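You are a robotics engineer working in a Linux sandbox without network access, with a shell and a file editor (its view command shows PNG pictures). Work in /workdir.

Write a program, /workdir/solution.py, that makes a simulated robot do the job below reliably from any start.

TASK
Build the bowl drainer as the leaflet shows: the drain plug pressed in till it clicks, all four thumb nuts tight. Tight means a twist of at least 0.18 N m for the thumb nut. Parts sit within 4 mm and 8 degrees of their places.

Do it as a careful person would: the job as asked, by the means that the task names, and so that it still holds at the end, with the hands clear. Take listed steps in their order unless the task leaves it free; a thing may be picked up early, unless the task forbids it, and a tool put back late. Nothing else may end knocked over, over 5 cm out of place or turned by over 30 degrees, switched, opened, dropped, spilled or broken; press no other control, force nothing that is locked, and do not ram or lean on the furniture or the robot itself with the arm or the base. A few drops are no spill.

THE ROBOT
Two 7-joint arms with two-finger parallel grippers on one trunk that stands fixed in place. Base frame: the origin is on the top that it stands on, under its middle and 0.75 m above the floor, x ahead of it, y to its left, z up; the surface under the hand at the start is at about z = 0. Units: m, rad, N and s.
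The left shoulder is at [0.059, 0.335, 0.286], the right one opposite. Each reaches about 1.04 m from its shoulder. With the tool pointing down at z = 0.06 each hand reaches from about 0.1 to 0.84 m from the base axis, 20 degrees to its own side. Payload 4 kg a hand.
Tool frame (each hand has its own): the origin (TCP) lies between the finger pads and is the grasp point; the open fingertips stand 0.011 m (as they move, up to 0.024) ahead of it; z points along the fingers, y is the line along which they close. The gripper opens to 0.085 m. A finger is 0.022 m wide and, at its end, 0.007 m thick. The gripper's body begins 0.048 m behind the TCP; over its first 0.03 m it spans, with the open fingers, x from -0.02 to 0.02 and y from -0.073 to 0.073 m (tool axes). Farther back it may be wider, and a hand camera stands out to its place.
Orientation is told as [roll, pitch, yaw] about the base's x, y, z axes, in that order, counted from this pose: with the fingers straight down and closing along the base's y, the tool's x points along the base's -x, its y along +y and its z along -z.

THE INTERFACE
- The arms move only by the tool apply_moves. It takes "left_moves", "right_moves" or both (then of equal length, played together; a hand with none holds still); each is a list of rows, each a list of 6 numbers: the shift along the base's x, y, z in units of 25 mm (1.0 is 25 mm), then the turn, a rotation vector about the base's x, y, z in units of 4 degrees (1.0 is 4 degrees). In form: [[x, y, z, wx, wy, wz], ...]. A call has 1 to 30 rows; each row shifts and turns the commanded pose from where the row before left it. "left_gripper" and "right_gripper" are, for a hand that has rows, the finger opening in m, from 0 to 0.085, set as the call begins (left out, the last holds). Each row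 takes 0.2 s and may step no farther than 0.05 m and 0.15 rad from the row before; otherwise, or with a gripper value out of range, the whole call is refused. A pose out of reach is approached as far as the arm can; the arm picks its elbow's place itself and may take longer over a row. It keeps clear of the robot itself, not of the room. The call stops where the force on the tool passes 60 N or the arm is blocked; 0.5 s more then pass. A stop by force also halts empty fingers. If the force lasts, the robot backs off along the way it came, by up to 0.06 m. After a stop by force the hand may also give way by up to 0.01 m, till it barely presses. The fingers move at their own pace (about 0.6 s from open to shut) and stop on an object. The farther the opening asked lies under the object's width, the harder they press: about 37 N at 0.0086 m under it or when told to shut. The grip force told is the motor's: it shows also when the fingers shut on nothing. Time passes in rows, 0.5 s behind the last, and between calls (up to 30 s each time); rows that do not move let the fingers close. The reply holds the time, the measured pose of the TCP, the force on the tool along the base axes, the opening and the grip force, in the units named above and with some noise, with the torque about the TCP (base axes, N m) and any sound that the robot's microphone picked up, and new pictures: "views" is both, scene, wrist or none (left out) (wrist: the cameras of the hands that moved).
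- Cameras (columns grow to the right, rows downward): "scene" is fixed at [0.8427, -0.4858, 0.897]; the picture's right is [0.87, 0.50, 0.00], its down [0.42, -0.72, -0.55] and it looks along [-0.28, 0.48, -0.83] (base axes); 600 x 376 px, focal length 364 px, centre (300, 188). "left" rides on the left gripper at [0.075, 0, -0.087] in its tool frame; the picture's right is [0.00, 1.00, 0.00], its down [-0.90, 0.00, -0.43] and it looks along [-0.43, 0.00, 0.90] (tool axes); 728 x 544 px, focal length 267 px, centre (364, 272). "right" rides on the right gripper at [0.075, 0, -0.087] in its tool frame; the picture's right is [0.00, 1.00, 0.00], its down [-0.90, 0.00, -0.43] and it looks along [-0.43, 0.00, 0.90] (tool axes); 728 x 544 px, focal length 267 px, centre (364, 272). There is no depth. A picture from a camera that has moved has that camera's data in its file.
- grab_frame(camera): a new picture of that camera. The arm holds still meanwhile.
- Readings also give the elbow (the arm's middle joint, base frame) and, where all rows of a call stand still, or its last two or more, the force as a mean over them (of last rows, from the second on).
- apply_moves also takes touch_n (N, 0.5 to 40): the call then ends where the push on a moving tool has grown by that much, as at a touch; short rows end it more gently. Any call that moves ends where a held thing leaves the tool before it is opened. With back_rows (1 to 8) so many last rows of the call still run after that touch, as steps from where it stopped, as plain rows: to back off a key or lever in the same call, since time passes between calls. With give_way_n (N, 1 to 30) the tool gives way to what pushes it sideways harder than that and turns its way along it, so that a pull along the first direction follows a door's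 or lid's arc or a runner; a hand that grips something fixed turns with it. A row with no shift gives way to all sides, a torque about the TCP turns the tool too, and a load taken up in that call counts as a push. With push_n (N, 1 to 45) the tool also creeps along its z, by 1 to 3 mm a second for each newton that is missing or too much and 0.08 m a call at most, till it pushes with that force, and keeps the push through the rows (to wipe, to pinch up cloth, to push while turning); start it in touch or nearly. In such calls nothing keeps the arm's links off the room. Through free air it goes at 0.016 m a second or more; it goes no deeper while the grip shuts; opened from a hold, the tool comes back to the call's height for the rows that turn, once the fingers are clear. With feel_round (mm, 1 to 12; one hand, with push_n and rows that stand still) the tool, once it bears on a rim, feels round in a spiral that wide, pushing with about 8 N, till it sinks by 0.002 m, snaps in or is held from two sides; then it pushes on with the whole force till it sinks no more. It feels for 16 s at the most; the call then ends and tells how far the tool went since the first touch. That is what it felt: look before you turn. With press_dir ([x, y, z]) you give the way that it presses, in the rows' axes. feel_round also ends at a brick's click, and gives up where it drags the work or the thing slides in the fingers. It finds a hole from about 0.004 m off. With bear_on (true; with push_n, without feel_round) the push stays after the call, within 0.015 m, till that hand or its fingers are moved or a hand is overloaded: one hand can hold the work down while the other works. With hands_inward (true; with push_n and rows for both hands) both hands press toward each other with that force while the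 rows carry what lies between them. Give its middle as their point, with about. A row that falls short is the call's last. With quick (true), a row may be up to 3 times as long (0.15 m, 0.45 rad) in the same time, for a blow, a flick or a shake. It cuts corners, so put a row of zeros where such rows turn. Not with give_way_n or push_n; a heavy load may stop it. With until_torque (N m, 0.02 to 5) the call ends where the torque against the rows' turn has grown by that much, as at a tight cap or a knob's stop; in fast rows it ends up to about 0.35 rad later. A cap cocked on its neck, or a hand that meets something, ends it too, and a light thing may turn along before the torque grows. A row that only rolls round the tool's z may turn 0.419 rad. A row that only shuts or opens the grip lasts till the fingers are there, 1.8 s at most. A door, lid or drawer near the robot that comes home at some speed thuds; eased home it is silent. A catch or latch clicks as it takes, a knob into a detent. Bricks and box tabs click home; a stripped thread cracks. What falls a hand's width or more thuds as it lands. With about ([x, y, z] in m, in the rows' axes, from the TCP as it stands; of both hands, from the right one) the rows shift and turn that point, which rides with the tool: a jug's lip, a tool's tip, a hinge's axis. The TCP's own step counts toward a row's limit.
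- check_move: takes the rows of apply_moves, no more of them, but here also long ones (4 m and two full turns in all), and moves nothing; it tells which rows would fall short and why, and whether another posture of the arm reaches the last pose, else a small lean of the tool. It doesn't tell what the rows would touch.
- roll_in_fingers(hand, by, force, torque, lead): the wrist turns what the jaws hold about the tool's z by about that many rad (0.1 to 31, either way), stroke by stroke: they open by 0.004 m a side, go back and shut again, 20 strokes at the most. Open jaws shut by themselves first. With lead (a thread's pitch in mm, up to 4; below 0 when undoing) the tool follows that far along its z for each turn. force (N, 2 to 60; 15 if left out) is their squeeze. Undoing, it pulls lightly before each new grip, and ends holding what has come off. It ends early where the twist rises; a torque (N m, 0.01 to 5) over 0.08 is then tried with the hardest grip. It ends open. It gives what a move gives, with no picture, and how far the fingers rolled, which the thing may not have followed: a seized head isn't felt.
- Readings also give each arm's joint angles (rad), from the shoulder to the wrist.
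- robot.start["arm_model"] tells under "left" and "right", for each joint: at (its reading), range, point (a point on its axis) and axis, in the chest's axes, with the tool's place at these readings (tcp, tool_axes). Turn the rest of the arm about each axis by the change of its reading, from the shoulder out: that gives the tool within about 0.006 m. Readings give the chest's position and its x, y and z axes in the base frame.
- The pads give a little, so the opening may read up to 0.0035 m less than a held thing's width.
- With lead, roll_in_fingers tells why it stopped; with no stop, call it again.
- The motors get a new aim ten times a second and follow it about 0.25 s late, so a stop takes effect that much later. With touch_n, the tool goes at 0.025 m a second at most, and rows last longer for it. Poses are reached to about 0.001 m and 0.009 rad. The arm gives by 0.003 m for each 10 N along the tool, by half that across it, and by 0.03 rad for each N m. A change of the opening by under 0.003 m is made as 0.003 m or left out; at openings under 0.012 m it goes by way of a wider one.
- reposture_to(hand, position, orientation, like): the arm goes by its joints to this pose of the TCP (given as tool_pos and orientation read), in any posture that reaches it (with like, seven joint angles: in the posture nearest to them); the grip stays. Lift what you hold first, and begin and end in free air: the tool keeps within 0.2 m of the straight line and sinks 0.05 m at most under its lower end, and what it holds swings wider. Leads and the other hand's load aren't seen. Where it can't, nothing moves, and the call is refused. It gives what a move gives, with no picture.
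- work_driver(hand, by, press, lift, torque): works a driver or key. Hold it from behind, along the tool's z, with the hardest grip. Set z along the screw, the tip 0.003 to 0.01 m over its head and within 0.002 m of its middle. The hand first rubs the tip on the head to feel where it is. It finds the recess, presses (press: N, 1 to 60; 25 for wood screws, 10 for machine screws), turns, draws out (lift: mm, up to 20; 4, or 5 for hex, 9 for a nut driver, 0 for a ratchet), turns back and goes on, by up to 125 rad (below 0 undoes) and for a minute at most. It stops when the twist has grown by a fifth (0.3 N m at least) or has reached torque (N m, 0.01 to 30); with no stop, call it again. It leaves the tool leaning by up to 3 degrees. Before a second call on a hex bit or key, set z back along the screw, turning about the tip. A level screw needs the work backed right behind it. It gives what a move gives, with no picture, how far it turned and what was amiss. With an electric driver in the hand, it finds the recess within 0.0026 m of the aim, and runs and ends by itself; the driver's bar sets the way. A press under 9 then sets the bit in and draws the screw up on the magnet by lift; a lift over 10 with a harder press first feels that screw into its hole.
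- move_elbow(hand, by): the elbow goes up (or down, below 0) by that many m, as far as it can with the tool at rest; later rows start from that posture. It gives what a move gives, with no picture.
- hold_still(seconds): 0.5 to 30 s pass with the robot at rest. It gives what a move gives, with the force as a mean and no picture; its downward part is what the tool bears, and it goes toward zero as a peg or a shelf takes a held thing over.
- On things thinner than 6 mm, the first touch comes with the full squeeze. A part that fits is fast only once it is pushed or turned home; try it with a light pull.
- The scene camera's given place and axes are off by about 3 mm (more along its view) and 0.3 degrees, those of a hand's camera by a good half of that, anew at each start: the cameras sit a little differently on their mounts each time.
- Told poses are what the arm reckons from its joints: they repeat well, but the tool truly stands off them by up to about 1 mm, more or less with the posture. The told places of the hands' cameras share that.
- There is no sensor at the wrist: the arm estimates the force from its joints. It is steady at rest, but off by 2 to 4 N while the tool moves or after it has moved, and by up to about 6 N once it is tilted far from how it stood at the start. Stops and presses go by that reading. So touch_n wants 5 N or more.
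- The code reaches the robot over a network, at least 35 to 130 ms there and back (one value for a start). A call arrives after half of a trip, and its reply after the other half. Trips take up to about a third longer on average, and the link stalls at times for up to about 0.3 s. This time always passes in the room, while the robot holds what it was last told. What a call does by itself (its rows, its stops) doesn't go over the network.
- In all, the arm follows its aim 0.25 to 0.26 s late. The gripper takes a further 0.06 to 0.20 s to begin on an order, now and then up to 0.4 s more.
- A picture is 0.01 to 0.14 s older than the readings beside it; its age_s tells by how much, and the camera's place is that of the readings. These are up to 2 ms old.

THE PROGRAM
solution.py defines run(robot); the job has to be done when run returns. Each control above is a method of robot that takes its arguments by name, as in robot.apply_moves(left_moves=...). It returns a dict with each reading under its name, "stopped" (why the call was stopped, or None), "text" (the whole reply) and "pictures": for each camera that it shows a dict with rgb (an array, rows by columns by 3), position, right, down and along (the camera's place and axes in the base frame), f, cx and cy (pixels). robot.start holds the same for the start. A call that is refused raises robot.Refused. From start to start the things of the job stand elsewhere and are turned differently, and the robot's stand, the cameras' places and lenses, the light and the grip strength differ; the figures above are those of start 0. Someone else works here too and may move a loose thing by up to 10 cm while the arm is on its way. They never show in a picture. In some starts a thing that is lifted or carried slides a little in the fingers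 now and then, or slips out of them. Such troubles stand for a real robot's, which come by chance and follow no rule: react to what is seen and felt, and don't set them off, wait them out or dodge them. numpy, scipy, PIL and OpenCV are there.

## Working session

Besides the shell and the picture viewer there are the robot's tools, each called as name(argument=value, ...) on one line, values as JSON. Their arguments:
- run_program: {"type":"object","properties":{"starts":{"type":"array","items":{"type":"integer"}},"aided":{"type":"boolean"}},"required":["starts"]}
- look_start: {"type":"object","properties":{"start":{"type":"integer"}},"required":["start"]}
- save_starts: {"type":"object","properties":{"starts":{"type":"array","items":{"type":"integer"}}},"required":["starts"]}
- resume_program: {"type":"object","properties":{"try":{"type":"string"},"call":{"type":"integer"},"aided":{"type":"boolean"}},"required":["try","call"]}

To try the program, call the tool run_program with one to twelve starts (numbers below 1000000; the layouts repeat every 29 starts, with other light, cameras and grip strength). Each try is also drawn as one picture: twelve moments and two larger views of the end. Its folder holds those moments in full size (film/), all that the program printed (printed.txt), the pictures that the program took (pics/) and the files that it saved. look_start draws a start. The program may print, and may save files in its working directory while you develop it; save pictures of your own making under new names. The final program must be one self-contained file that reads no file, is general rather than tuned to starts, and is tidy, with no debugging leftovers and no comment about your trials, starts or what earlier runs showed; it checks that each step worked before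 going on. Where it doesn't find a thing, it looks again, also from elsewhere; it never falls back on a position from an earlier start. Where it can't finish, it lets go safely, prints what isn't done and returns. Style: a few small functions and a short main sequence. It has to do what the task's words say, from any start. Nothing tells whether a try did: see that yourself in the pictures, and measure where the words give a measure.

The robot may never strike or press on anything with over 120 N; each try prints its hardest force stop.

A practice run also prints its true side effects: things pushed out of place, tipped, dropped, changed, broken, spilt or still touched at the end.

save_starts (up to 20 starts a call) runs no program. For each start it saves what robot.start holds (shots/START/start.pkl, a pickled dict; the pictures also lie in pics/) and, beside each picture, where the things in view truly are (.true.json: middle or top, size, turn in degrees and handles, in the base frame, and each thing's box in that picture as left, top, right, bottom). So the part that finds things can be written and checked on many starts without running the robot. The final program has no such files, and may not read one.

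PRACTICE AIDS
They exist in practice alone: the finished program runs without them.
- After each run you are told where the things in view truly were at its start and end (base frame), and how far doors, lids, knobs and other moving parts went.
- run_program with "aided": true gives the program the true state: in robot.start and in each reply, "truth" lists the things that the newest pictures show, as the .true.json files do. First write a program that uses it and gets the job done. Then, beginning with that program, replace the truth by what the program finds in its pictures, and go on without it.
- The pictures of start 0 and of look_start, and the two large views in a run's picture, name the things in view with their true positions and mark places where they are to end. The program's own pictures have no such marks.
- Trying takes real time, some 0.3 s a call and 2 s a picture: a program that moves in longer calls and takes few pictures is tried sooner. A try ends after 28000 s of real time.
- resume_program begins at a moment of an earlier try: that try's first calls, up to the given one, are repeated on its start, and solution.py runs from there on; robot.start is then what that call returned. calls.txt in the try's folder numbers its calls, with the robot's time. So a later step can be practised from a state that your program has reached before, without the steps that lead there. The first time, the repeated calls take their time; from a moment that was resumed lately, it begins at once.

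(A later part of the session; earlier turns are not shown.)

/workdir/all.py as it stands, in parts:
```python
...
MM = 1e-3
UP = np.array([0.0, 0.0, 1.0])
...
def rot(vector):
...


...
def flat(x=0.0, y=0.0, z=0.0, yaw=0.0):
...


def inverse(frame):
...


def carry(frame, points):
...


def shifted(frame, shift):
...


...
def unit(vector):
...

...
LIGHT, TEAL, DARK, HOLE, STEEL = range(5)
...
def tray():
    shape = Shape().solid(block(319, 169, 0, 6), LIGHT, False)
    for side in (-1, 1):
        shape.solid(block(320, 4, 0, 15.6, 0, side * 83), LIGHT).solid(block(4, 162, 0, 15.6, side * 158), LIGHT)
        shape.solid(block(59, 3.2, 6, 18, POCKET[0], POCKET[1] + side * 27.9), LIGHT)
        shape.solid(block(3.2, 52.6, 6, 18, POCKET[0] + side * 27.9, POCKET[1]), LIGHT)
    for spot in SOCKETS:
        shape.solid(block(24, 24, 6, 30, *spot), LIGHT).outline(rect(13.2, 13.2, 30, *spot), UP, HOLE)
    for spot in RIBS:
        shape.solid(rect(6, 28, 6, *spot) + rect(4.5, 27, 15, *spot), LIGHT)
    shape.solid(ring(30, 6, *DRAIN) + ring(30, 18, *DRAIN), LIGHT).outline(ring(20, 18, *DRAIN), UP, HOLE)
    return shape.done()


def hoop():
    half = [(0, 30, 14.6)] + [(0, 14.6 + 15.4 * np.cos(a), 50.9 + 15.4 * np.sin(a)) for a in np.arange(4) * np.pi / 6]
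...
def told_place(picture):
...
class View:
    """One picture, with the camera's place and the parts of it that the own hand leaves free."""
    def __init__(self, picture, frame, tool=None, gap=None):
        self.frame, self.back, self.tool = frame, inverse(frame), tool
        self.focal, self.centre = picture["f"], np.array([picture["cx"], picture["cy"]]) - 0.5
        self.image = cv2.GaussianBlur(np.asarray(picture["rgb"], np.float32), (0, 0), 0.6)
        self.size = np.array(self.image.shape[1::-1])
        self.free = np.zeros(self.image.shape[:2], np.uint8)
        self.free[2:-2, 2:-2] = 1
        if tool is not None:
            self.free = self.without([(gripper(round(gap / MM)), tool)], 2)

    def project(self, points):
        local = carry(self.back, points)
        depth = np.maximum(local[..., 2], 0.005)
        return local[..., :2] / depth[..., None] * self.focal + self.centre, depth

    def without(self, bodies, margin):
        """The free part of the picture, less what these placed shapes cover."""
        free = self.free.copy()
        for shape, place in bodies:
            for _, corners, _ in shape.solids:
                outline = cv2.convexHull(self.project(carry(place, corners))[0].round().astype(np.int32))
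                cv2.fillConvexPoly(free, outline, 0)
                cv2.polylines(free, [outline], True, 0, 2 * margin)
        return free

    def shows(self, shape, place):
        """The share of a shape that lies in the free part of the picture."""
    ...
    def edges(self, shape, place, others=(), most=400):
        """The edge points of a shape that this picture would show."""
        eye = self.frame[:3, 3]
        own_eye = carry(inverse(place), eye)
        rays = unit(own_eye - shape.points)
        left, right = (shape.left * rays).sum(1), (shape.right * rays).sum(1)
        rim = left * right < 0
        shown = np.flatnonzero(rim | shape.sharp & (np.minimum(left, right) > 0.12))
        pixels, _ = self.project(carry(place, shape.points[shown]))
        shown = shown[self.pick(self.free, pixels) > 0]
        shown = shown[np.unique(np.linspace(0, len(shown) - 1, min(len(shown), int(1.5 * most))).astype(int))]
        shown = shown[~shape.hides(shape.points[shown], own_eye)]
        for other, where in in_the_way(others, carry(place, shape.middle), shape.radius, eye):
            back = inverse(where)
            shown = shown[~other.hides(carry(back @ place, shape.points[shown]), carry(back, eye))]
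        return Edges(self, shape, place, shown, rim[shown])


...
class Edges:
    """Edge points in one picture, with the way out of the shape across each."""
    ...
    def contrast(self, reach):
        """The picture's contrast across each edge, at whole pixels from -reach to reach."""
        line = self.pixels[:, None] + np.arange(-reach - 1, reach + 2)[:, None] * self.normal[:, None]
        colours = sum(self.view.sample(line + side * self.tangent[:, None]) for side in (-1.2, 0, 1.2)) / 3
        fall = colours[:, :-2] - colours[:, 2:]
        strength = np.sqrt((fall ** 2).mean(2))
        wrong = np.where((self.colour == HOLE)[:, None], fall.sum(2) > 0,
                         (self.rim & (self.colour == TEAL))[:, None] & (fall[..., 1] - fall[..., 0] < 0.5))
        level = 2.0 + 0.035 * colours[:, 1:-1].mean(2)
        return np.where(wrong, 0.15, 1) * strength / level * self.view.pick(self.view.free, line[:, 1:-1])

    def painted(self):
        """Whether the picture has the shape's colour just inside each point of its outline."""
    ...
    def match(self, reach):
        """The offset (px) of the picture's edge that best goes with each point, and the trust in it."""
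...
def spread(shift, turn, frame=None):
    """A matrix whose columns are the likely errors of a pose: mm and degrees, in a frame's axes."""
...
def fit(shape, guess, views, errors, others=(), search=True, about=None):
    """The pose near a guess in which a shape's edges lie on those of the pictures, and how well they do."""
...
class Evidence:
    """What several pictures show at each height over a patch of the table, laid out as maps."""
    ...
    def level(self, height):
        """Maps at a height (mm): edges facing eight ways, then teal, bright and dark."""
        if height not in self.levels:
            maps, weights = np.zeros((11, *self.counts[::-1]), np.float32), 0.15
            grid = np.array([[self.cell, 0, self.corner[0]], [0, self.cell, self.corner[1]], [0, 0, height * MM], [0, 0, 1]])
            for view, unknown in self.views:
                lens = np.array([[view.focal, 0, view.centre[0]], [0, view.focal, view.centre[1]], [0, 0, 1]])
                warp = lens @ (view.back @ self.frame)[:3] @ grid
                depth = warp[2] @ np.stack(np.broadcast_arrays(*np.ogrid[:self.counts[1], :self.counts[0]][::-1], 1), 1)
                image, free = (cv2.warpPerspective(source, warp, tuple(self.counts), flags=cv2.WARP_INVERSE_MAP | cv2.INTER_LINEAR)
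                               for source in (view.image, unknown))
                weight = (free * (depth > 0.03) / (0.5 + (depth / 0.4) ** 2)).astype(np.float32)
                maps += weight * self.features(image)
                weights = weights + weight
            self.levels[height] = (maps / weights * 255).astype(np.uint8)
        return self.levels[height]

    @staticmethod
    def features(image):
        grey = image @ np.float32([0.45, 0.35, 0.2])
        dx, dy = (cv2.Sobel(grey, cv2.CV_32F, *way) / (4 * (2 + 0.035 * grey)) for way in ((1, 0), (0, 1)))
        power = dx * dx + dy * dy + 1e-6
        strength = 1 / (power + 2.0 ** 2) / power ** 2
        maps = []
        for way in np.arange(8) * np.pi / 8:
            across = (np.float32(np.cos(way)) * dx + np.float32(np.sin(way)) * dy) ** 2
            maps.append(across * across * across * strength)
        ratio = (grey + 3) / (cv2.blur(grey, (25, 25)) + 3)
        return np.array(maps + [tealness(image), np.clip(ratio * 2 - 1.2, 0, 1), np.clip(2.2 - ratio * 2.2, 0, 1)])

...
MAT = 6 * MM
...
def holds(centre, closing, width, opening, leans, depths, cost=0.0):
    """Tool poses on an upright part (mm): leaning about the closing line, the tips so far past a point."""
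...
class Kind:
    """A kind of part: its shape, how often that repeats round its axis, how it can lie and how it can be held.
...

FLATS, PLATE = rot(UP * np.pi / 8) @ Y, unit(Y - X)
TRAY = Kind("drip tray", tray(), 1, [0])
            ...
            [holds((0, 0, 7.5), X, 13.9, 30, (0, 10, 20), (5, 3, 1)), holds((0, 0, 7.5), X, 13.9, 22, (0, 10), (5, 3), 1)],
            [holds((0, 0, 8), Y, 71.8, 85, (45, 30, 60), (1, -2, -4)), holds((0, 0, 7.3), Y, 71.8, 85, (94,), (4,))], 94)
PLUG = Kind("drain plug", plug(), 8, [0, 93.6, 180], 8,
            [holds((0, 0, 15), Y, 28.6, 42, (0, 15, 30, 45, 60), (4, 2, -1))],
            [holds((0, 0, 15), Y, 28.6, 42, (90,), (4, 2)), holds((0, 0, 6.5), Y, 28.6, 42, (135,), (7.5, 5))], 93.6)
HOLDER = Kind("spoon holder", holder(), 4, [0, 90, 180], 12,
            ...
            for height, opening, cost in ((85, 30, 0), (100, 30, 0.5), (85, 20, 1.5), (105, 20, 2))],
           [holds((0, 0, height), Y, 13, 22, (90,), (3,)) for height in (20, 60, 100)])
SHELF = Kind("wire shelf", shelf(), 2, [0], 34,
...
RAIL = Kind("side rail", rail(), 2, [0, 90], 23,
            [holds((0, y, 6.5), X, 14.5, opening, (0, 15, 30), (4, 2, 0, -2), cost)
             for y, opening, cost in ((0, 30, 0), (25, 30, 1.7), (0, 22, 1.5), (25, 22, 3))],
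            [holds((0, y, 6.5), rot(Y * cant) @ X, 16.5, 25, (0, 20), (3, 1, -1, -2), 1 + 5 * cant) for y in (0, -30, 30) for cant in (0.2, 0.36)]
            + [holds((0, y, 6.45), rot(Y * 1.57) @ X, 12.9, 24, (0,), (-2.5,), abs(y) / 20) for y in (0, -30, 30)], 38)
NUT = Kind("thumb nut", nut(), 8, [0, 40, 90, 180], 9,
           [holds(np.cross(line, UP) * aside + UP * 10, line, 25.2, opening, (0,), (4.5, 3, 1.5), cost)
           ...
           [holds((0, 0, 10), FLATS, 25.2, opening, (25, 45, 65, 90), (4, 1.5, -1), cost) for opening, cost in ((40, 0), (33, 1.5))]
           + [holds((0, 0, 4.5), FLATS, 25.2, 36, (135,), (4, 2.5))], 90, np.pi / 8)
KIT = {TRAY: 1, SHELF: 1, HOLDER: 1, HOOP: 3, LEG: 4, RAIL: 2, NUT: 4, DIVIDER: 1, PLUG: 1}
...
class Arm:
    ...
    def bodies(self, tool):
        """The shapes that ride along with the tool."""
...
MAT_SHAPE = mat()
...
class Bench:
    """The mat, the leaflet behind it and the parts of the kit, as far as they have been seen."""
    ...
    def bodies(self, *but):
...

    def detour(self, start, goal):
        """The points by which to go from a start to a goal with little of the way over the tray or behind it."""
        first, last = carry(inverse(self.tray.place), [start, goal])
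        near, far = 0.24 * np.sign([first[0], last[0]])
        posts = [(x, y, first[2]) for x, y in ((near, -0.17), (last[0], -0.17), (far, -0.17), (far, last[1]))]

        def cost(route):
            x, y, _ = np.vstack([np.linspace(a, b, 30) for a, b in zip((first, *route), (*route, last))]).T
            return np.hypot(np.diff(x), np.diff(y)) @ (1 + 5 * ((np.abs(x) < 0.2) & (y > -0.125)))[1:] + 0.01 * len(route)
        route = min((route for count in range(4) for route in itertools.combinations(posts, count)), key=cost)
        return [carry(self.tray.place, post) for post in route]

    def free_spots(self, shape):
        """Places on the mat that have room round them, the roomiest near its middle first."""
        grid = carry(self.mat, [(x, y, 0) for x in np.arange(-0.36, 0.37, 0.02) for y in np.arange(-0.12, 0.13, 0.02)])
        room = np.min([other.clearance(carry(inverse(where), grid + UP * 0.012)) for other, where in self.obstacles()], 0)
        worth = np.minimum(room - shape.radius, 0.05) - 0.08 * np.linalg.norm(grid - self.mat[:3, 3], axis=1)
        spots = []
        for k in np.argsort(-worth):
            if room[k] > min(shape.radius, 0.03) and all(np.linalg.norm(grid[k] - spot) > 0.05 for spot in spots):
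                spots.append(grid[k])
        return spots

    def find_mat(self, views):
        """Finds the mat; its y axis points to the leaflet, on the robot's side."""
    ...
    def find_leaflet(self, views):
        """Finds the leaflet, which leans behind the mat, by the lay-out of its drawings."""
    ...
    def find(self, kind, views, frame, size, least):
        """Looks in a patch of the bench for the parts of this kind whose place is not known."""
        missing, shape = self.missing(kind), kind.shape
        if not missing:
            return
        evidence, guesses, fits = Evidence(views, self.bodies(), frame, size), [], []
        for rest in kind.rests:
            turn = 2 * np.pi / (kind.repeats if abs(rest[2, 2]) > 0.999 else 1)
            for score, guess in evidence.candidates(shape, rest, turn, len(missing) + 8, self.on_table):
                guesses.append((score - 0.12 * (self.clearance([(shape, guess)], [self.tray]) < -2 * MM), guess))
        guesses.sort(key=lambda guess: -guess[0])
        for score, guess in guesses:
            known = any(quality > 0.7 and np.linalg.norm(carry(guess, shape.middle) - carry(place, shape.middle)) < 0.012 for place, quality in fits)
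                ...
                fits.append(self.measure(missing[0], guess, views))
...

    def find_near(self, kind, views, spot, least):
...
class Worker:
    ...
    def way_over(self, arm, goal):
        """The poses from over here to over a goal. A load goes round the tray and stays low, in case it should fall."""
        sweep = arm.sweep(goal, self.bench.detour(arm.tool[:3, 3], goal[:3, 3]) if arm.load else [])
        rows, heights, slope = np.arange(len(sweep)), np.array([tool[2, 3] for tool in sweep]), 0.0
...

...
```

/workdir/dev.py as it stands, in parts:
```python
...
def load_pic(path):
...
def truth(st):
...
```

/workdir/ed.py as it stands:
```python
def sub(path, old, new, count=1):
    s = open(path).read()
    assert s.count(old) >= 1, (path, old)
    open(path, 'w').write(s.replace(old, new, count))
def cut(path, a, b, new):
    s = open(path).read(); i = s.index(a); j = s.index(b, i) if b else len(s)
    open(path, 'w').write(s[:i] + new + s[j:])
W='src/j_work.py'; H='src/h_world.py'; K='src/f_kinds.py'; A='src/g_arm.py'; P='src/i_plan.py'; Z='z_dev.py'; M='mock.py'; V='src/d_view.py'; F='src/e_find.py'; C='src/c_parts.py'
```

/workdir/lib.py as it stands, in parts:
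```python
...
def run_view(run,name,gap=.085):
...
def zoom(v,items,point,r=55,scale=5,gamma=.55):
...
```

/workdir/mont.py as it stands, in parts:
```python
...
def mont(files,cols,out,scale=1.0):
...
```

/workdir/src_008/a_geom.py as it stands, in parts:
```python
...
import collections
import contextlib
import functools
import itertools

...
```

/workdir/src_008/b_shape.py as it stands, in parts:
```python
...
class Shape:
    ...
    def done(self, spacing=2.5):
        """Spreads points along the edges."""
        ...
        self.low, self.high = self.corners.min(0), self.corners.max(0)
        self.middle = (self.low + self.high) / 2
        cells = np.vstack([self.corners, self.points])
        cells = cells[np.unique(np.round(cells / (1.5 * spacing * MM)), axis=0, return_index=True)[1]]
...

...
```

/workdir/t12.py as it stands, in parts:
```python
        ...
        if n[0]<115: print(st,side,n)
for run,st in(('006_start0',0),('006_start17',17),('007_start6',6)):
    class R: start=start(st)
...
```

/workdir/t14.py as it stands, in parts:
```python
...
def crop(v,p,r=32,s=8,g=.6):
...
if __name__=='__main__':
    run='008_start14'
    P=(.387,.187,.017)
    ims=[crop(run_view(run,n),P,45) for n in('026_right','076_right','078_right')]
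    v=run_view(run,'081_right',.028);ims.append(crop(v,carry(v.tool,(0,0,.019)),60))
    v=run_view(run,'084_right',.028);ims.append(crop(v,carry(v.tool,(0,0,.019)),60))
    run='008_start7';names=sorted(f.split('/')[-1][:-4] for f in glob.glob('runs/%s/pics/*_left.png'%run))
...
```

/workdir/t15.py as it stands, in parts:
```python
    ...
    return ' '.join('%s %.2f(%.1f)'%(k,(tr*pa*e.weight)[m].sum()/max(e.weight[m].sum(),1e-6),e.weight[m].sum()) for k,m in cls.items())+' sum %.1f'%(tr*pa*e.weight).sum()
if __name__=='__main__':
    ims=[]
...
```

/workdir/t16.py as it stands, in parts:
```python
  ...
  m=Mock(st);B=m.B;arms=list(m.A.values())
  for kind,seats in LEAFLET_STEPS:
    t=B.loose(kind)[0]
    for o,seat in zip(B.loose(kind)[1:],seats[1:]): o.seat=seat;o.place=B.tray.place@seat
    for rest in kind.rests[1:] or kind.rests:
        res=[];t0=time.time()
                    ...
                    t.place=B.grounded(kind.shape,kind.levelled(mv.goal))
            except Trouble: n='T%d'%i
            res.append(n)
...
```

```bash
cd /workdir; cat > e5.py <<'EOF'
from ed import *
sub(K, "holds((0, 0, 7.3), Y, 71.8, 85, (94,), (4,))], 94)", "holds((0, 0, 7.3), FACES, 14.6, 28, (0,), (3,))], 94)")
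sub(K, "holds((0, y, 6.45), rot(Y * 1.57) @ X, 12.9", "holds((0, y, 6.45), FACES, 12.9")
sub(K, "FLATS, PLATE = rot(UP * np.pi / 8) @ Y, unit(Y - X)", "FLATS, PLATE, FACES = rot(UP * np.pi / 8) @ Y, unit(Y - X), rot(Y * 1.57) @ X")
sub(K, "NUT = Kind(", "RAIL.halfway = shifted(RAIL.halfway, UP * 5 * MM)  # let go on its edge with one finger on the mat, it tips onto its face\nNUT = Kind(")
sub(C, '''    return shape.done()


def hoop():''', '''    shape.done().walls = shape.solids[1:]  # things may lie on its floor
    return shape


def hoop():''')
sub('src/b_shape.py', "        self.middle = (self.low + self.high) / 2\n", "        self.middle, self.walls = (self.low + self.high) / 2, self.solids\n")
sub(V, "            for _, corners, _ in shape.solids:\n                outline", "            for _, corners, _ in shape.walls:\n                outline")
EOF
python3 e5.py; (python3 t16.py 8 > v/t16a.txt &) ; python3 t16.py 20 ; sleep 20; cat v/t16a.txt; cat t8.py
```

```text
20 wire hoop 94 ['1', '2', '1', '2', '2', '2'] 13.4s
20 drain plug 94 ['0', '0', '1', '1', '0', '1'] 1.5s
20 drain plug 180 ['1', '1', '1', '1', '1', '1'] 1.5s
20 spoon holder 90 ['0', '0', '0', '0', '0', '0'] 0.1s
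20 spoon holder 180 ['1', '1', '1', '1', '1', '1'] 0.2s
20 cross divider 90 ['1', '1', '1', '1', '1', '1'] 0.3s
20 rack leg 90 ['1', '1', '1', '0', '0', '0'] 0.3s
20 wire shelf 0 ['0', '0', '0', '0', '0', '0'] 0.3s
20 side rail 90 ['1', '1', '1', '1', '1', '1'] 2.7s
20 thumb nut 40 ['1', '1', '0', '0', '1', '1'] 0.7s
20 thumb nut 90 ['2', '1', '1', '1', '2', '1'] 3.8s
20 thumb nut 180 ['2', '2', '2', '2', '2', '2'] 3.1s
8 wire hoop 94 ['1', '1', '2', '1', '2', '2'] 2.1s
8 drain plug 94 ['0', '1', '0', '1', '0', '0'] 1.5s
8 drain plug 180 ['1', '1', '1', '1', '1', '1'] 0.5s
8 spoon holder 90 ['0', '1', '1', '1', '0', '1'] 0.2s
8 spoon holder 180 ['1', '1', '1', '1', '1', '1'] 0.2s
8 cross divider 90 ['1', '1', '1', '1', '1', '1'] 0.3s
8 rack leg 90 ['T0', 'T0', '0', 'T0', '1', 'T0'] 2.2s
8 wire shelf 0 ['T0', '0', '0', '0', '0', 'T0'] 2.2s
8 side rail 90 ['T0', 'T0', '1', 'T0', 'T0', 'T0'] 7.0s
8 thumb nut 40 ['1', '1', '0', '1', '0', '1'] 1.5s
8 thumb nut 90 ['2', 'T0', '1', 'T0', '1', '2'] 5.4s
from t5 import *
import time
np.set_printoptions(precision=1,suppress=True,linewidth=200)
SUR={0:['006_right','007_right','009_right','010_right','012_right','017_left','018_left','020_left','021_left'][1:],17:['004_right','006_right','007_right','009_right','010_right','012_right','013_right','015_right']}
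st=int(sys.argv[1]);R=f'006_start{st}'
V=[run_view(R,n) for n in ('000_left','000_right')];p=load_pic(f'runs/{R}/pics/000_scene.png');far=[View(p,told_place(p))]+V
near=[run_view(R,n) for n in SUR[st]];b=Bench();b.find_mat(far);b.mat=fit(MAT_SHAPE,b.mat,near,spread((3,3,0),(0,0,.4)))[0]
t=time.time()
for least,kind in itertools.product((.63,.5),KIT): b.find(kind,far+near,b.mat,(1.1,.56),least)
print('time',time.time()-t);tr=truth(st)
for th in b.things:
    c=[t for t in tr if t['name']==th.kind.name]
    if th.place is None: print(th.kind.name,None);continue
    t=min(c,key=lambda t:np.linalg.norm(th.middle-t['centre']));print(th.kind.name,(th.middle-t['centre'])/MM,round(np.degrees(angle(th.place[:3,2],UP))),t['tilt'])
for p,n,rest in calls(R):
    for r in rest:
        if r.startswith('relocate'):
            k=[k for k in KIT if k.name in r][0];v=run_view(R,p)
            if k not in (PLUG,NUT): continue
            for th in [t for t in b.things if t.kind is k and t.place is not None and v.shows(t.shape,t.place)>.9 and np.linalg.norm(v.frame[:3,3]-t.middle)<.25]:
                t=time.time();P,q=b.measure(th,th.place,[v]);alt=[(round(np.degrees(angle(s[:3,2],UP))),round(fit(k.shape,b.grounded(k.shape,s),[v],spread((4,4,.4),(.3,.3,12)))[1],2)) for s in k.lookalikes(P)]
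                print(p,k.name,'q%.2f'%q,(carry(P,k.shape.middle)-th.middle)/MM,round(np.degrees(angle(P[:3,2],UP))),'%.1fs'%(time.time()-t),[(a,float(c)) for a,c in alt])
```

```bash
cd /workdir; sed -i "s/except Trouble: n='T%d'%i/except Trouble: n='T%d@%s'%(i,(spot[:2]\/MM).round().astype(int).tolist())/; s/  for kind,seats in LEAFLET_STEPS:/  print('spots',[(s[:2]\/MM).round().astype(int).tolist() for s in B.free_spots(NUT.shape)[:8]],B.mat[:2,3])\n  for kind,seats in LEAFLET_STEPS:/; s/for rest in kind.rests\[1:\] or kind.rests:/for rest in (kind.rests[1:] or kind.rests)*(kind.name.split()[-1] in os.environ.get('K',kind.name)):/" t16.py; (K="rail nut" python3 t16.py 8 > v/t16a.txt &) ; K="leg shelf" python3 t16.py 8 ; sleep 75; cat v/t16a.txt
```

```text
spots [[666, -41], [440, 186], [511, 115], [412, 101], [581, 44], [751, -239], [412, -12], [638, -97]] [ 0.6 -0.1]
8 rack leg 90 ['T0@[864, -239]', 'T0@[779, -154]', '0', 'T0@[779, -239]', '1', 'T0@[907, -281]'] 2.4s
8 wire shelf 0 ['T0@[864, -352]', '0', '0', '0', '0', 'T0@[907, -309]'] 2.0s
spots [[666, -41], [440, 186], [511, 115], [412, 101], [581, 44], [751, -239], [412, -12], [638, -97]] [ 0.6 -0.1]
8 side rail 90 ['T0@[794, -338]', 'T0@[794, -394]', '1', 'T0@[624, 2]', 'T0@[794, -168]', 'T0@[836, -295]'] 6.3s
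8 thumb nut 40 ['1', '1', '0', '1', '0', '1'] 1.1s
8 thumb nut 90 ['2', 'T0@[737, -140]', '1', 'T0@[794, -253]', '1', '2'] 4.9s
8 thumb nut 180 ['2', '2', '2', '2', '2', '2'] 10.6s
```

```bash
cd /workdir; cat > e6.py <<'EOF'
from ed import *
sub(K, "[holds((0, 0, height), Y, 13, 22, (90,), (3,)) for height in (20, 60, 100)])", """[holds((0, 0, height), Y, 13, 22, (90, 65, 115), (3, 0)) for height in (20, 60, 100)]
           + [holds((0, 0, 75), rot(UP * cant) @ Y, 15, 25, (90, 65, 115), (0, -2), 2) for cant in (-0.25, 0.25)])""")
sub(K, "           + [holds((0, 0, 4.5), FLATS, 25.2, 36, (135,), (4, 2.5))], 90", "           + [holds((0, 0, 4.5), FLATS, 25.2, 36, (135,), (4, 2.5)), holds((0, 0, 8), FACES, 16, 28, (0,), (4,), 1)], 90")
sub(K, "holds((0, 0, 6.5), Y, 28.6, 42, (135,), (7.5, 5))], 93.6)", "holds((0, 0, 6.5), Y, 28.6, 42, (135,), (7.5, 5)),\n             holds((0, 0, 10.4), FACES, 20.8, 34, (0, 22.5), (4,), 1)], 93.6)")
sub(K, "12.9, 24, (0,), (-2.5,), abs(y) / 20)", "12.9, 24, (0, 20), (-2.5,), abs(y) / 20)")
sub(K, "FACES, 14.6, 28, (0,), (3,))", "FACES, 14.6, 28, (0, 25), (3, 0))")
cut(H, "    def detour(self", "    def free_spots(", '''    def detour(self, start, goal, shoulder):
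        """The points by which to go to a goal with little of the way over the tray, behind it or at arm's length."""
        first, last = carry(inverse(self.tray.place), [start, goal])
        near, far = 0.23 * np.sign([first[0], last[0]])
        posts = [(x, y, first[2]) for x, y in ((near, -0.15), (last[0], -0.15), (far, -0.15), (far, last[1]))]

        def cost(route):
            way = np.vstack([np.linspace(a, b, 30) for a, b in zip((first, *route), (*route, last))])
            remote = np.linalg.norm((np.abs(carry(self.tray.place, way)) - np.abs(shoulder))[:, :2], axis=1) > 0.69
            risk = 1 + 5 * ((np.abs(way[:, 0]) < 0.19) & (way[:, 1] > -0.115)) + 2 * remote
            return np.linalg.norm(np.diff(way[:, :2], axis=0), axis=1) @ risk[1:] + 0.01 * len(route)
        route = min((route for count in range(4) for route in itertools.combinations(posts, count)), key=cost)
        return [carry(self.tray.place, post) for post in route]

''')
sub(W, "self.bench.detour(arm.tool[:3, 3], goal[:3, 3])", "self.bench.detour(arm.tool[:3, 3], goal[:3, 3], arm.shoulder)")
EOF
python3 e6.py; (K="rail nut" python3 t16.py 8 > v/t16b.txt &) ; K="leg hoop" python3 t16.py 8 ; cat > t18.py <<'EOF'
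from lib import *
from t14 import crop
run='008_start14'
P=(.387,.187,.017)
ims=[]
for n in('076_right','078_right'):
    v=run_view(run,n);ims.append(crop(v,P,45))
    T,q=fit(PLUG.shape,flat(P[0],P[1])@PLUG.rests[0],[v],spread((4,4,.4),(.3,.3,12)));print(n,q,T[:3,3])
    ims.append(cv2.resize(zoom(v,[(PLUG.shape,T)],P,45,8,.6),(320,320)))
    e=v.edges(PLUG.shape,T,(),2000);off,tr=e.match(1.0);pa=e.painted()
    print('rim',(tr*e.weight)[e.rim].sum()/e.weight[e.rim].sum(),e.weight[e.rim].sum(),'painted',pa[e.rim].mean(),'inner',(tr*e.weight)[~e.rim].sum()/e.weight[~e.rim].sum(),e.weight[~e.rim].sum())
v=run_view(run,'081_right',.028);ims.append(crop(v,carry(v.tool,(0,0,.019)),60))
v=run_view(run,'084_right',.028);ims.append(crop(v,carry(v.tool,(0,0,.019)),60))
mont(ims,3,'v/o.png')
EOF
python3 t18.py; grep -h "find drain" runs/00[678]*/printed.txt | cut -c1-200 | sort | uniq | head -20; grep -h "relocate drain" runs/00[68]*/printed.txt; cat v/t16b.txt
```

```text
spots [[666, -41], [440, 186], [511, 115], [412, 101], [581, 44], [751, -239], [412, -12], [638, -97]] [ 0.6 -0.1]
8 wire hoop 94 ['1', '1', '2', '1', '2', '2'] 1.7s
8 rack leg 90 ['1', '1', '0', '1', '1', 'T0@[907, -281]'] 2.8s
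   find drain plug [(0.3, [222, 228, 16], 0)]
   find drain plug [(0.3, [265, 207, 20], 94)]
   find drain plug [(0.3, [327, 342, 20], 94), (0.31, [327, 342, 20], 94)]
   find drain plug [(0.3, [421, -174, 20], 94), (0.49, [511, -257, 21], 71)]
   find drain plug [(0.3, [429, -174, 33], 100), (0.34, [390, -136, 34], 100), (0.33, [504, -249, 20], 69)]
   find drain plug [(0.3, [500, 0, 35], 94), (0.3, [599, -101, 35], 94), (0.3, [542, -43, 20], 94), (0.37, [616, -115, 29], 94)]
   find drain plug [(0.3, [585, -87, 27], 94)]
   find drain plug [(0.3, [701, -460, 20], 82)]
   find drain plug [(0.3, [919, -260, 20], 99)]
   find drain plug [(0.3, [920, -260, 20], 100)]
   find drain plug [(0.31, [117, 164, 20], 94), (0.31, [117, 164, 20], 94)]
   find drain plug [(0.31, [317, -47, 35], 94)]
   find drain plug [(0.31, [325, -78, 20], 94), (0.34, [362, -115, 20], 94)]
   find drain plug [(0.31, [327, 342, 20], 94), (0.31, [327, 342, 20], 94), (0.3, [521, 148, 20], 93)]
   find drain plug [(0.31, [327, 342, 20], 94), (0.31, [327, 342, 20], 94)]
   find drain plug [(0.31, [327, 342, 20], 94), (0.31, [328, 342, 20], 94)]
   find drain plug [(0.31, [327, 342, 20], 94)]
   find drain plug [(0.31, [328, 341, 20], 94), (0.31, [328, 342, 20], 94)]
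   find drain plug [(0.31, [328, 342, 20], 94), (0.31, [328, 342, 20], 94)]
   find drain plug [(0.31, [424, -169, 36], 94), (0.38, [361, -114, 20], 94)]
   relocate drain plug q0.63 d[-0.3 -1.  -0.6] r[ 0.1 -0.  -2.7] err [-0.5 -0.8 -2.1] tilt 0/0
   relocate drain plug q0.46 d[  5.6 -12.4  -1.4] r[-49.2 -25.6   4.1] err [-1.8 -0.  -5.5] tilt 23/94
   relocate drain plug q0.48 d[-1.2 -1.3 -0.7] r[-2.4  6.3 -0.5] err [-2.1 -1.  -6.4] tilt 26/94
   relocate drain plug q0.48 d[-0.9 -0.8  0. ] r[ 0.1 -0.  -3. ] err [ 0.1 -0.4 -0.6] tilt 0/0
   relocate drain plug q0.57 d[1.2 0.1 0.1] r[ 0.   0.1 -0. ] err [ 0.4 -0.2 -0.5] tilt 0/0Traceback (most recent call last):
  File "/workdir/t18.py", line 7, in <module>
    v=run_view(run,n);ims.append(crop(v,P,45))
                                 ~~~~^^^^^^^^
  File "/workdir/t14.py", line 5, in crop
    return cv2.resize(cv2.copyMakeBorder(im,R,R,R,R,cv2.BORDER_CONSTANT)[y:y+2*R,x:x+2*R],(320,320))
           ~~~~~~~~~~^^^^^^^^^^^^^^^^^^^^^^^^^^^^^^^^^^^^^^^^^^^^^^^^^^^^^^^^^^^^^^^^^^^^^^^^^^^^^^^
cv2.error: OpenCV(4.12.0) /io/opencv/modules/imgproc/src/resize.cpp:4208: error: (-215:Assertion failed) !ssize.empty() in function 'resize'
```

View /workdir/v/o.png

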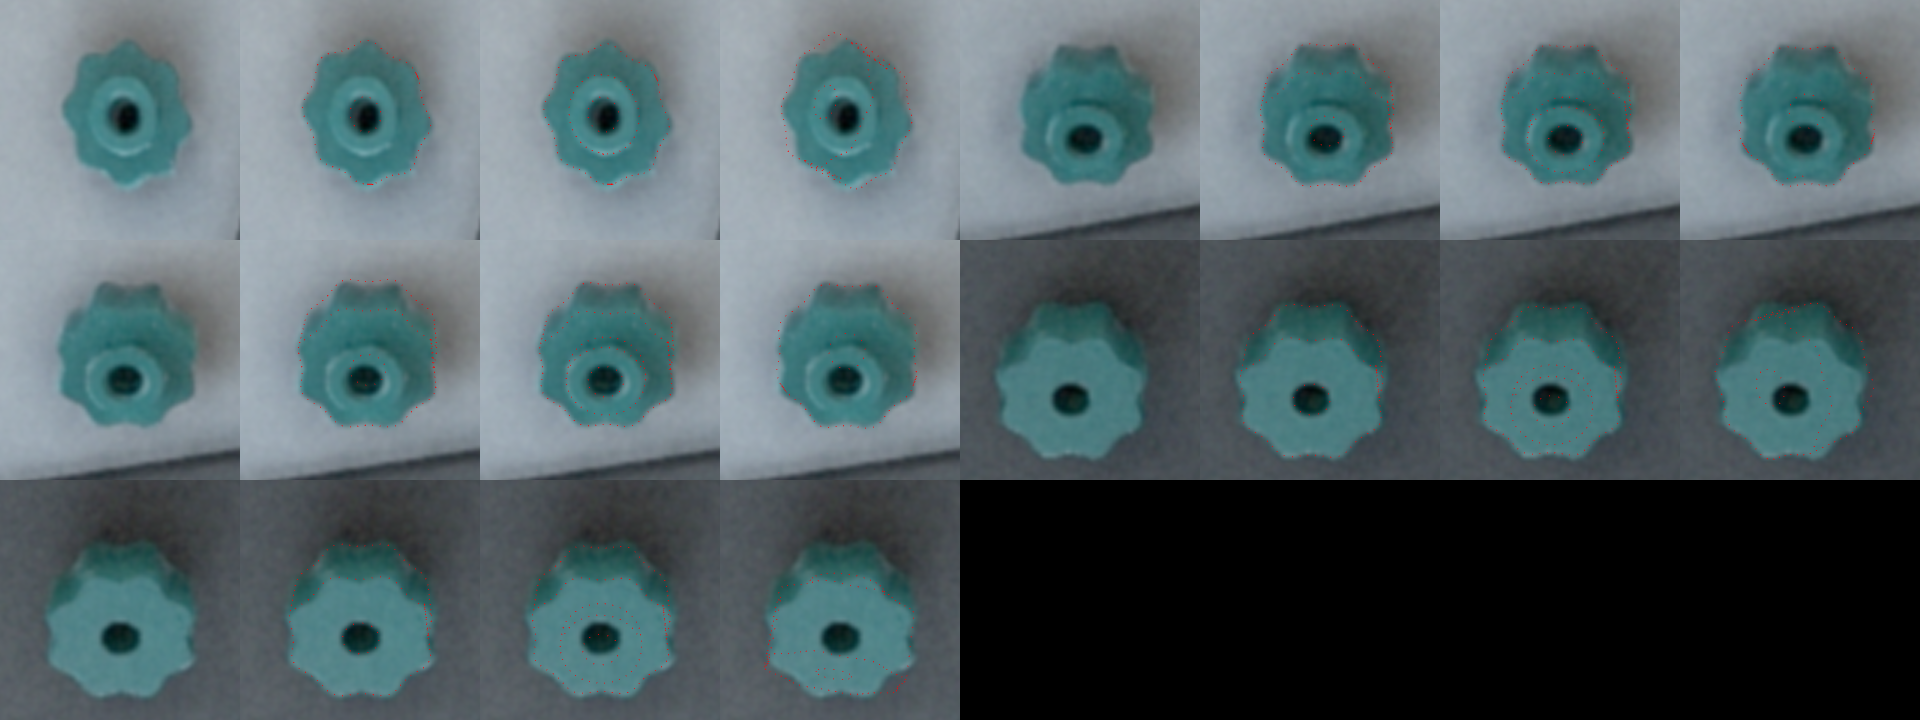

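```bash
cd /workdir; sh clean.sh runs/008_start14/printed.txt | grep -nE "drain plug" | cut -c1-220 | head -20; sh clean.sh runs/008_start7/printed.txt | grep -nE "drain plug" | cut -c1-220 | head; python3 -c "
from dev import *
for st in (14,7,6,0,17,4):
  print(st,[(t['centre'],t['tilt']) for t in truth(st) if t['name']=='drain plug'])"; cat v/t16b.txt
```

```text
31:   find drain plug []
32:   find drain plug []
52:   found drain plug None 
118:===== drain plug real 439 call 59
121:   find drain plug [(0.32, [183, 79, 20], 94), (0.35, [176, 86, 20], 94)]
124:   find drain plug [(0.55, [389, 187, 16], 0)]
125:   plan drain plug 0.01 right 
128:   relocate drain plug q0.48 d[-0.9 -0.8  0. ] r[ 0.1 -0.  -3. ] err [ 0.1 -0.4 -0.6] tilt 0/0
129:   find drain plug [(0.47, [388, 187, 16], 0)]
145:   inspect drain plug q0.85 d[ 0.2  0.2 -0.7] r[ 1.7 -1.4  0.1] err [ 0.9 -0.5 -1. ] tilt 2/0
146:Fitted: 1 x drain plug.
35:   find drain plug [(0.69, [676, 281, 16], 0), (0.69, [676, 281, 16], 0), (0.31, [373, -387, 20], 94)]
55:   found drain plug [676.2 280.7  16.4] err [-0.8 -0.3 -0.6] tilt 0/0
124:===== drain plug real 476 call 66
125:   plan drain plug 0.34 left 
130:   relocate drain plug q0.57 d[1.2 0.1 0.1] r[ 0.   0.1 -0. ] err [ 0.4 -0.2 -0.5] tilt 0/0
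131:   find drain plug [(0.57, [677, 281, 16], 0)]
148:   inspect drain plug q0.75 d[ 0.1  0.1 -0.4] r[-0.3 -0.2  0. ] err [-0.1  0.  -1.4] tilt 0/0
149:Fitted: 1 x drain plug.
14 [([0.387, 0.187, 0.017], 0)]
7 [([0.677, 0.281, 0.017], 0)]
6 [([0.709, 0.157, 0.014], 94)]
0 [([0.533, 0.378, 0.017], 0)]
17 [([0.26, 0.207, 0.014], 94)]
4 [([0.402, 0.276, 0.017], 0)]
spots [[666, -41], [440, 186], [511, 115], [412, 101], [581, 44], [751, -239], [412, -12], [638, -97]] [ 0.6 -0.1]
8 side rail 90 ['T0@[794, -338]', 'T0@[794, -394]', '1', 'T0@[624, 2]', 'T0@[794, -168]', 'T0@[836, -295]'] 6.9s
```

```bash
cd /workdir; cat > t18.py <<'EOF'
from lib import *
from t14 import crop
ims=[]
for run,P in(('008_start14',(.387,.187,.017)),('008_start7',(.677,.281,.017)),('007_start6',(.709,.157,.014)),('006_start17',(.26,.207,.014))):
    L=[]
    for f in sorted(glob.glob('runs/%s/pics/*t.png'%run))[:34]:
        n=f.split('/')[-1][:-4];p=load_pic(f);d=np.linalg.norm(p['position']-P)
        if d<.33:
            v=run_view(run,n)
            if v.shows(PLUG.shape,flat(*P[:2]))>.9: L.append((d,n,v))
    L=L[:1]+sorted(L,key=lambda l:l[0])[:1]+L[1:2]
    for d,n,v in L:
        fl=0 if P[2]<.015 else MAT
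        F=[(fit(PLUG.shape,shifted(flat(P[0],P[1],0,y)@PLUG.rests[k],UP*(fl-MAT)),[v],spread((4,4,.4),(.3,.3,12))),k) for k,y in[(0,0),(2,0)]+[(1,y) for y in np.arange(8)*np.pi/4]]
        (T,q),k=max(F,key=lambda f:f[0][1])
        e=v.edges(PLUG.shape,T,(),2000);off,tr=e.match(1.0);pa=e.painted()
        print(run,n,'d%.0f'%(d/MM),'up %.2f down %.2f side %.2f'%(F[0][0][1],F[1][0][1],max(f[0][1] for f in F[2:])),'rim %.2f (%.0f) painted %.2f inner %.2f (%.0f)'%((tr*e.weight)[e.rim].sum()/e.weight[e.rim].sum(),e.weight[e.rim].sum(),pa[e.rim].mean(),(tr*e.weight)[~e.rim].sum()/(e.weight[~e.rim].sum()+1e-6),e.weight[~e.rim].sum()))
        ims.append(crop(v,P,int(7/d)))
mont(ims,6,'v/o.png',.8)
EOF
python3 t18.py
```

```text
008_start14 026_right d271 up 0.61 down 0.33 side 0.30 rim 0.61 (38) painted 1.00 inner 0.66 (5)
008_start14 084_right d145 up 0.48 down 0.21 side 0.34 rim 0.46 (38) painted 0.98 inner 0.59 (7)
008_start14 029_right d294 up 0.52 down 0.32 side 0.31 rim 0.57 (41) painted 0.98 inner 0.36 (7)
008_start7 033_left d276 up 0.63 down 0.39 side 0.40 rim 0.65 (38) painted 1.00 inner 0.53 (6)
008_start7 092_left d145 up 0.57 down 0.24 side 0.31 rim 0.58 (38) painted 0.98 inner 0.56 (6)
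008_start7 092_left d145 up 0.57 down 0.24 side 0.31 rim 0.58 (38) painted 0.98 inner 0.56 (6)
007_start6 017_left d303 up 0.65 down 0.57 side 0.71 rim 0.78 (52) painted 0.98 inner 0.41 (10)
007_start6 081_right d132 up 0.39 down 0.27 side 0.63 rim 0.72 (38) painted 1.00 inner 0.10 (6)
007_start6 018_left d321 up 0.51 down 0.39 side 0.72 rim 0.75 (57) painted 1.00 inner 0.56 (11)
006_start17 013_right d329 up 0.53 down 0.50 side 0.60 rim 0.63 (46) painted 0.97 inner 0.43 (6)
006_start17 059_right d147 up 0.42 down 0.37 side 0.65 rim 0.76 (44) painted 0.92 inner 0.23 (5)
006_start17 015_right d313 up 0.57 down 0.55 side 0.60 rim 0.77 (55) painted 0.70 inner 0.82 (11)
```

View /workdir/v/o.png

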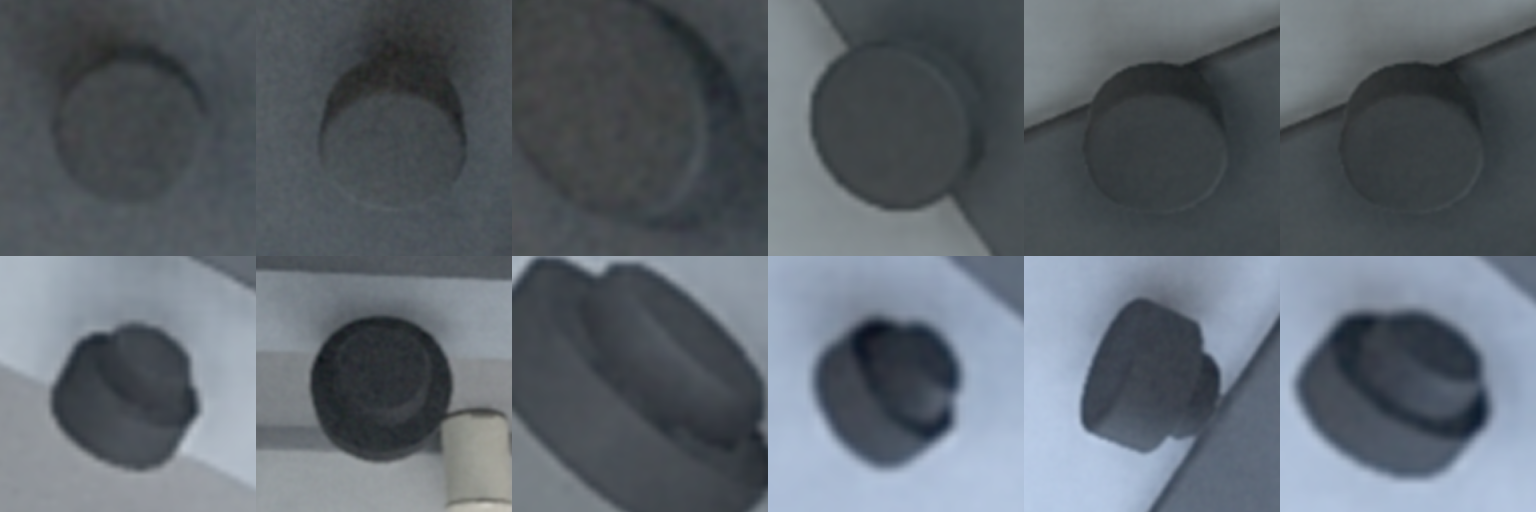

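```bash
cd /workdir; cat > e7.py <<'EOF'
from ed import *
sub('src/a_geom.py', "import contextlib\n", "import contextlib\nimport copy\n")
sub(V, "        self.size = np.array(self.image.shape[1::-1])\n", "        self.size, self.gain = np.array(self.image.shape[1::-1]), 1.0\n")
sub(V, "    def project(self, points):", '''    @functools.cached_property
    def softened(self):
        """The same view, smoother and more sensitive, so that faint edges stand out of the grain."""
        view = copy.copy(self)
        view.image, view.gain = cv2.GaussianBlur(self.image, (0, 0), SOFT[0]), SOFT[1]
        return view

    def suited_to(self, shape):
        return self.softened if (shape.colour == DARK).all() else self

    def project(self, points):''')
sub(V, "Edges(self, shape, place, shown, rim[shown])", "Edges(self.suited_to(shape), shape, place, shown, rim[shown])")
sub(V, "level = 2.0 + 0.035 * colours[:, 1:-1].mean(2)", "level = (2.0 + 0.035 * colours[:, 1:-1].mean(2)) / self.view.gain")
sub(V, "SWELL = ", "SOFT = [1.1, 2.2]\nSWELL = ")
sub(F, "self.features(image)", "self.features(image, view.gain)")
sub(F, "def features(image):", "def features(image, gain):")
sub(F, "strength = 1 / (power + 2.0 ** 2) / power ** 2", "strength = 1 / (power + (2.0 / gain) ** 2) / power ** 2")
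sub(H, "Evidence(views, self.bodies(), frame, size), [], []", "Evidence([view.suited_to(shape) for view in views], self.bodies(), frame, size), [], []")
EOF
python3 e7.py; cat > t19.py <<'EOF'
from lib import *
import lib,time
np.set_printoptions(precision=1,suppress=True,linewidth=200)
def survey_views(R):
    names=sorted(f.split('/')[-1][:-4] for f in glob.glob('runs/%s/pics/*t.png'%R))[2:10]
    p=load_pic(f'runs/{R}/pics/000_scene.png')
    return [View(p,told_place(p))]+[run_view(R,n) for n in ('000_left','000_right')],[run_view(R,n) for n in names]
def surveyed(R):
    fn='v/%s.bench'%R
    far,near=survey_views(R);b=Bench()
    if os.path.exists(fn):
        b.mat,b.leaflet,places=pickle.load(open(fn,'rb'))
        for t,p in zip(b.things,places): t.place=p
    else:
        b.find_mat(far);b.mat=fit(MAT_SHAPE,b.mat,near,spread((3,3,0),(0,0,.4)))[0];b.find_leaflet(far+near)
        for least,kind in itertools.product((.63,.5),[k for k in KIT if k is not PLUG]): b.find(kind,far+near,b.mat,(1.1,.56),least)
        pickle.dump((b.mat,b.leaflet,[t.place for t in b.things]),open(fn,'wb'))
    return b,far,near
if __name__=='__main__':
  for R,close in [a.split(':') for a in sys.argv[1:]]:
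    st=int(R.split('start')[1]);P=[t['centre'] for t in truth(st) if t['name']=='drain plug'][0]
    lib.log=lambda *a: a[1]=='thumb nut' and print(*a)
    b,far,near=surveyed(R);print(R,P,'missing',[t.kind.name for t in b.things if t.place is None]);lib.log=lambda *a:print('   ',a[2])
    for soft in ((.1,1),(1.1,2.2),(1.1,3),(1.6,3.5)):
        lib.SOFT[:]=soft;print('  soft',soft)
        for v in far+near: v.__dict__.pop('softened',None)
        b.find(PLUG,far+near,b.mat,(1.1,.56),.99)
        if close: b.find_near(PLUG,[run_view(R,close)],np.array([*P[:2],0]),.99)
EOF
(python3 t19.py 008_start14:084_right 007_start6:081_right > v/t19a.txt 2>&1 &); python3 t19.py 008_start7:092_left 007_start4: ; sleep 15; cat v/t19a.txt
```

```text
find thumb nut [(0.77, [481, 380, 14], 0), (0.83, [677, 351, 14], 0), (0.84, [593, 327, 13], 0), (0.6, [670, 444, 13], 63), (0.51, [670, 446, 11], 148), (0.76, [671, 445, 12], 40)]
008_start7 [0.677, 0.281, 0.017] missing ['side rail', 'drain plug']
  soft (0.1, 1)
    [(0.67, [676, 281, 16], 0), (0.67, [676, 281, 16], 0)]
    [(0.56, [676, 281, 17], 0)]
  soft (1.1, 2.2)
    [(0.67, [676, 281, 16], 0), (0.68, [676, 281, 16], 0)]
    [(0.61, [676, 281, 16], 0), (0.61, [676, 281, 16], 0)]
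  soft (1.1, 3)
    [(0.7, [676, 281, 16], 0), (0.38, [372, -422, 20], 93), (0.32, [495, -341, 20], 93), (0.36, [372, -354, 20], 94)]
    [(0.68, [676, 281, 16], 0), (0.67, [676, 281, 16], 0), (0.3, [597, 322, 17], 0)]
  soft (1.6, 3.5)
    [(0.64, [675, 281, 16], 0), (0.64, [675, 281, 16], 0), (0.38, [372, -395, 21], 94)]
    [(0.59, [676, 281, 16], 0), (0.59, [676, 281, 17], 0), (0.33, [598, 322, 16], 0)]
find thumb nut [(0.77, [528, 93, 13], 0), (0.78, [458, 207, 13], 0), (0.65, [206, 206, 13], 0), (0.66, [206, 206, 13], 0), (0.41, [250, 315, 13], 90), (0.66, [206, 206, 13], 0), (0.65, [206, 206, 13], 0), (0.73, [249, 317, 9], 33)]
007_start4 [0.402, 0.276, 0.017] missing ['drain plug']
  soft (0.1, 1)
    [(0.68, [401, 275, 15], 0), (0.68, [401, 275, 15], 0)]
  soft (1.1, 2.2)
    [(0.71, [401, 275, 15], 0)]
  soft (1.1, 3)
    [(0.31, [713, -58, 19], 11), (0.74, [401, 275, 15], 0), (0.32, [282, 188, 21], 94)]
  soft (1.6, 3.5)
    [(0.7, [401, 275, 15], 0)]
```

```bash
cd /workdir; sleep 10; cat v/t19a.txt; cat v/t16b.txt; grep -n "found side rail" runs/008_start7/printed.txt
```

```text
spots [[666, -41], [440, 186], [511, 115], [412, 101], [581, 44], [751, -239], [412, -12], [638, -97]] [ 0.6 -0.1]
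8 side rail 90 ['T0@[794, -338]', 'T0@[794, -394]', '1', 'T0@[624, 2]', 'T0@[794, -168]', 'T0@[836, -295]'] 6.9s
8 thumb nut 40 ['1', '1', '0', '1', '0', '1'] 1.1s
8 thumb nut 90 ['2', '2', '1', 'T0@[794, -253]', '1', '2'] 4.8s
8 thumb nut 180 ['2', '2', '2', '2', '2', '2'] 14.5s
48:   found side rail [684.3 122.7  12.5] err [-0.7 -0.3  0.5] tilt 17/19
49:   found side rail [611.8  58.1  13.1] err [-0.2  0.1  0.1] tilt 0/0
```

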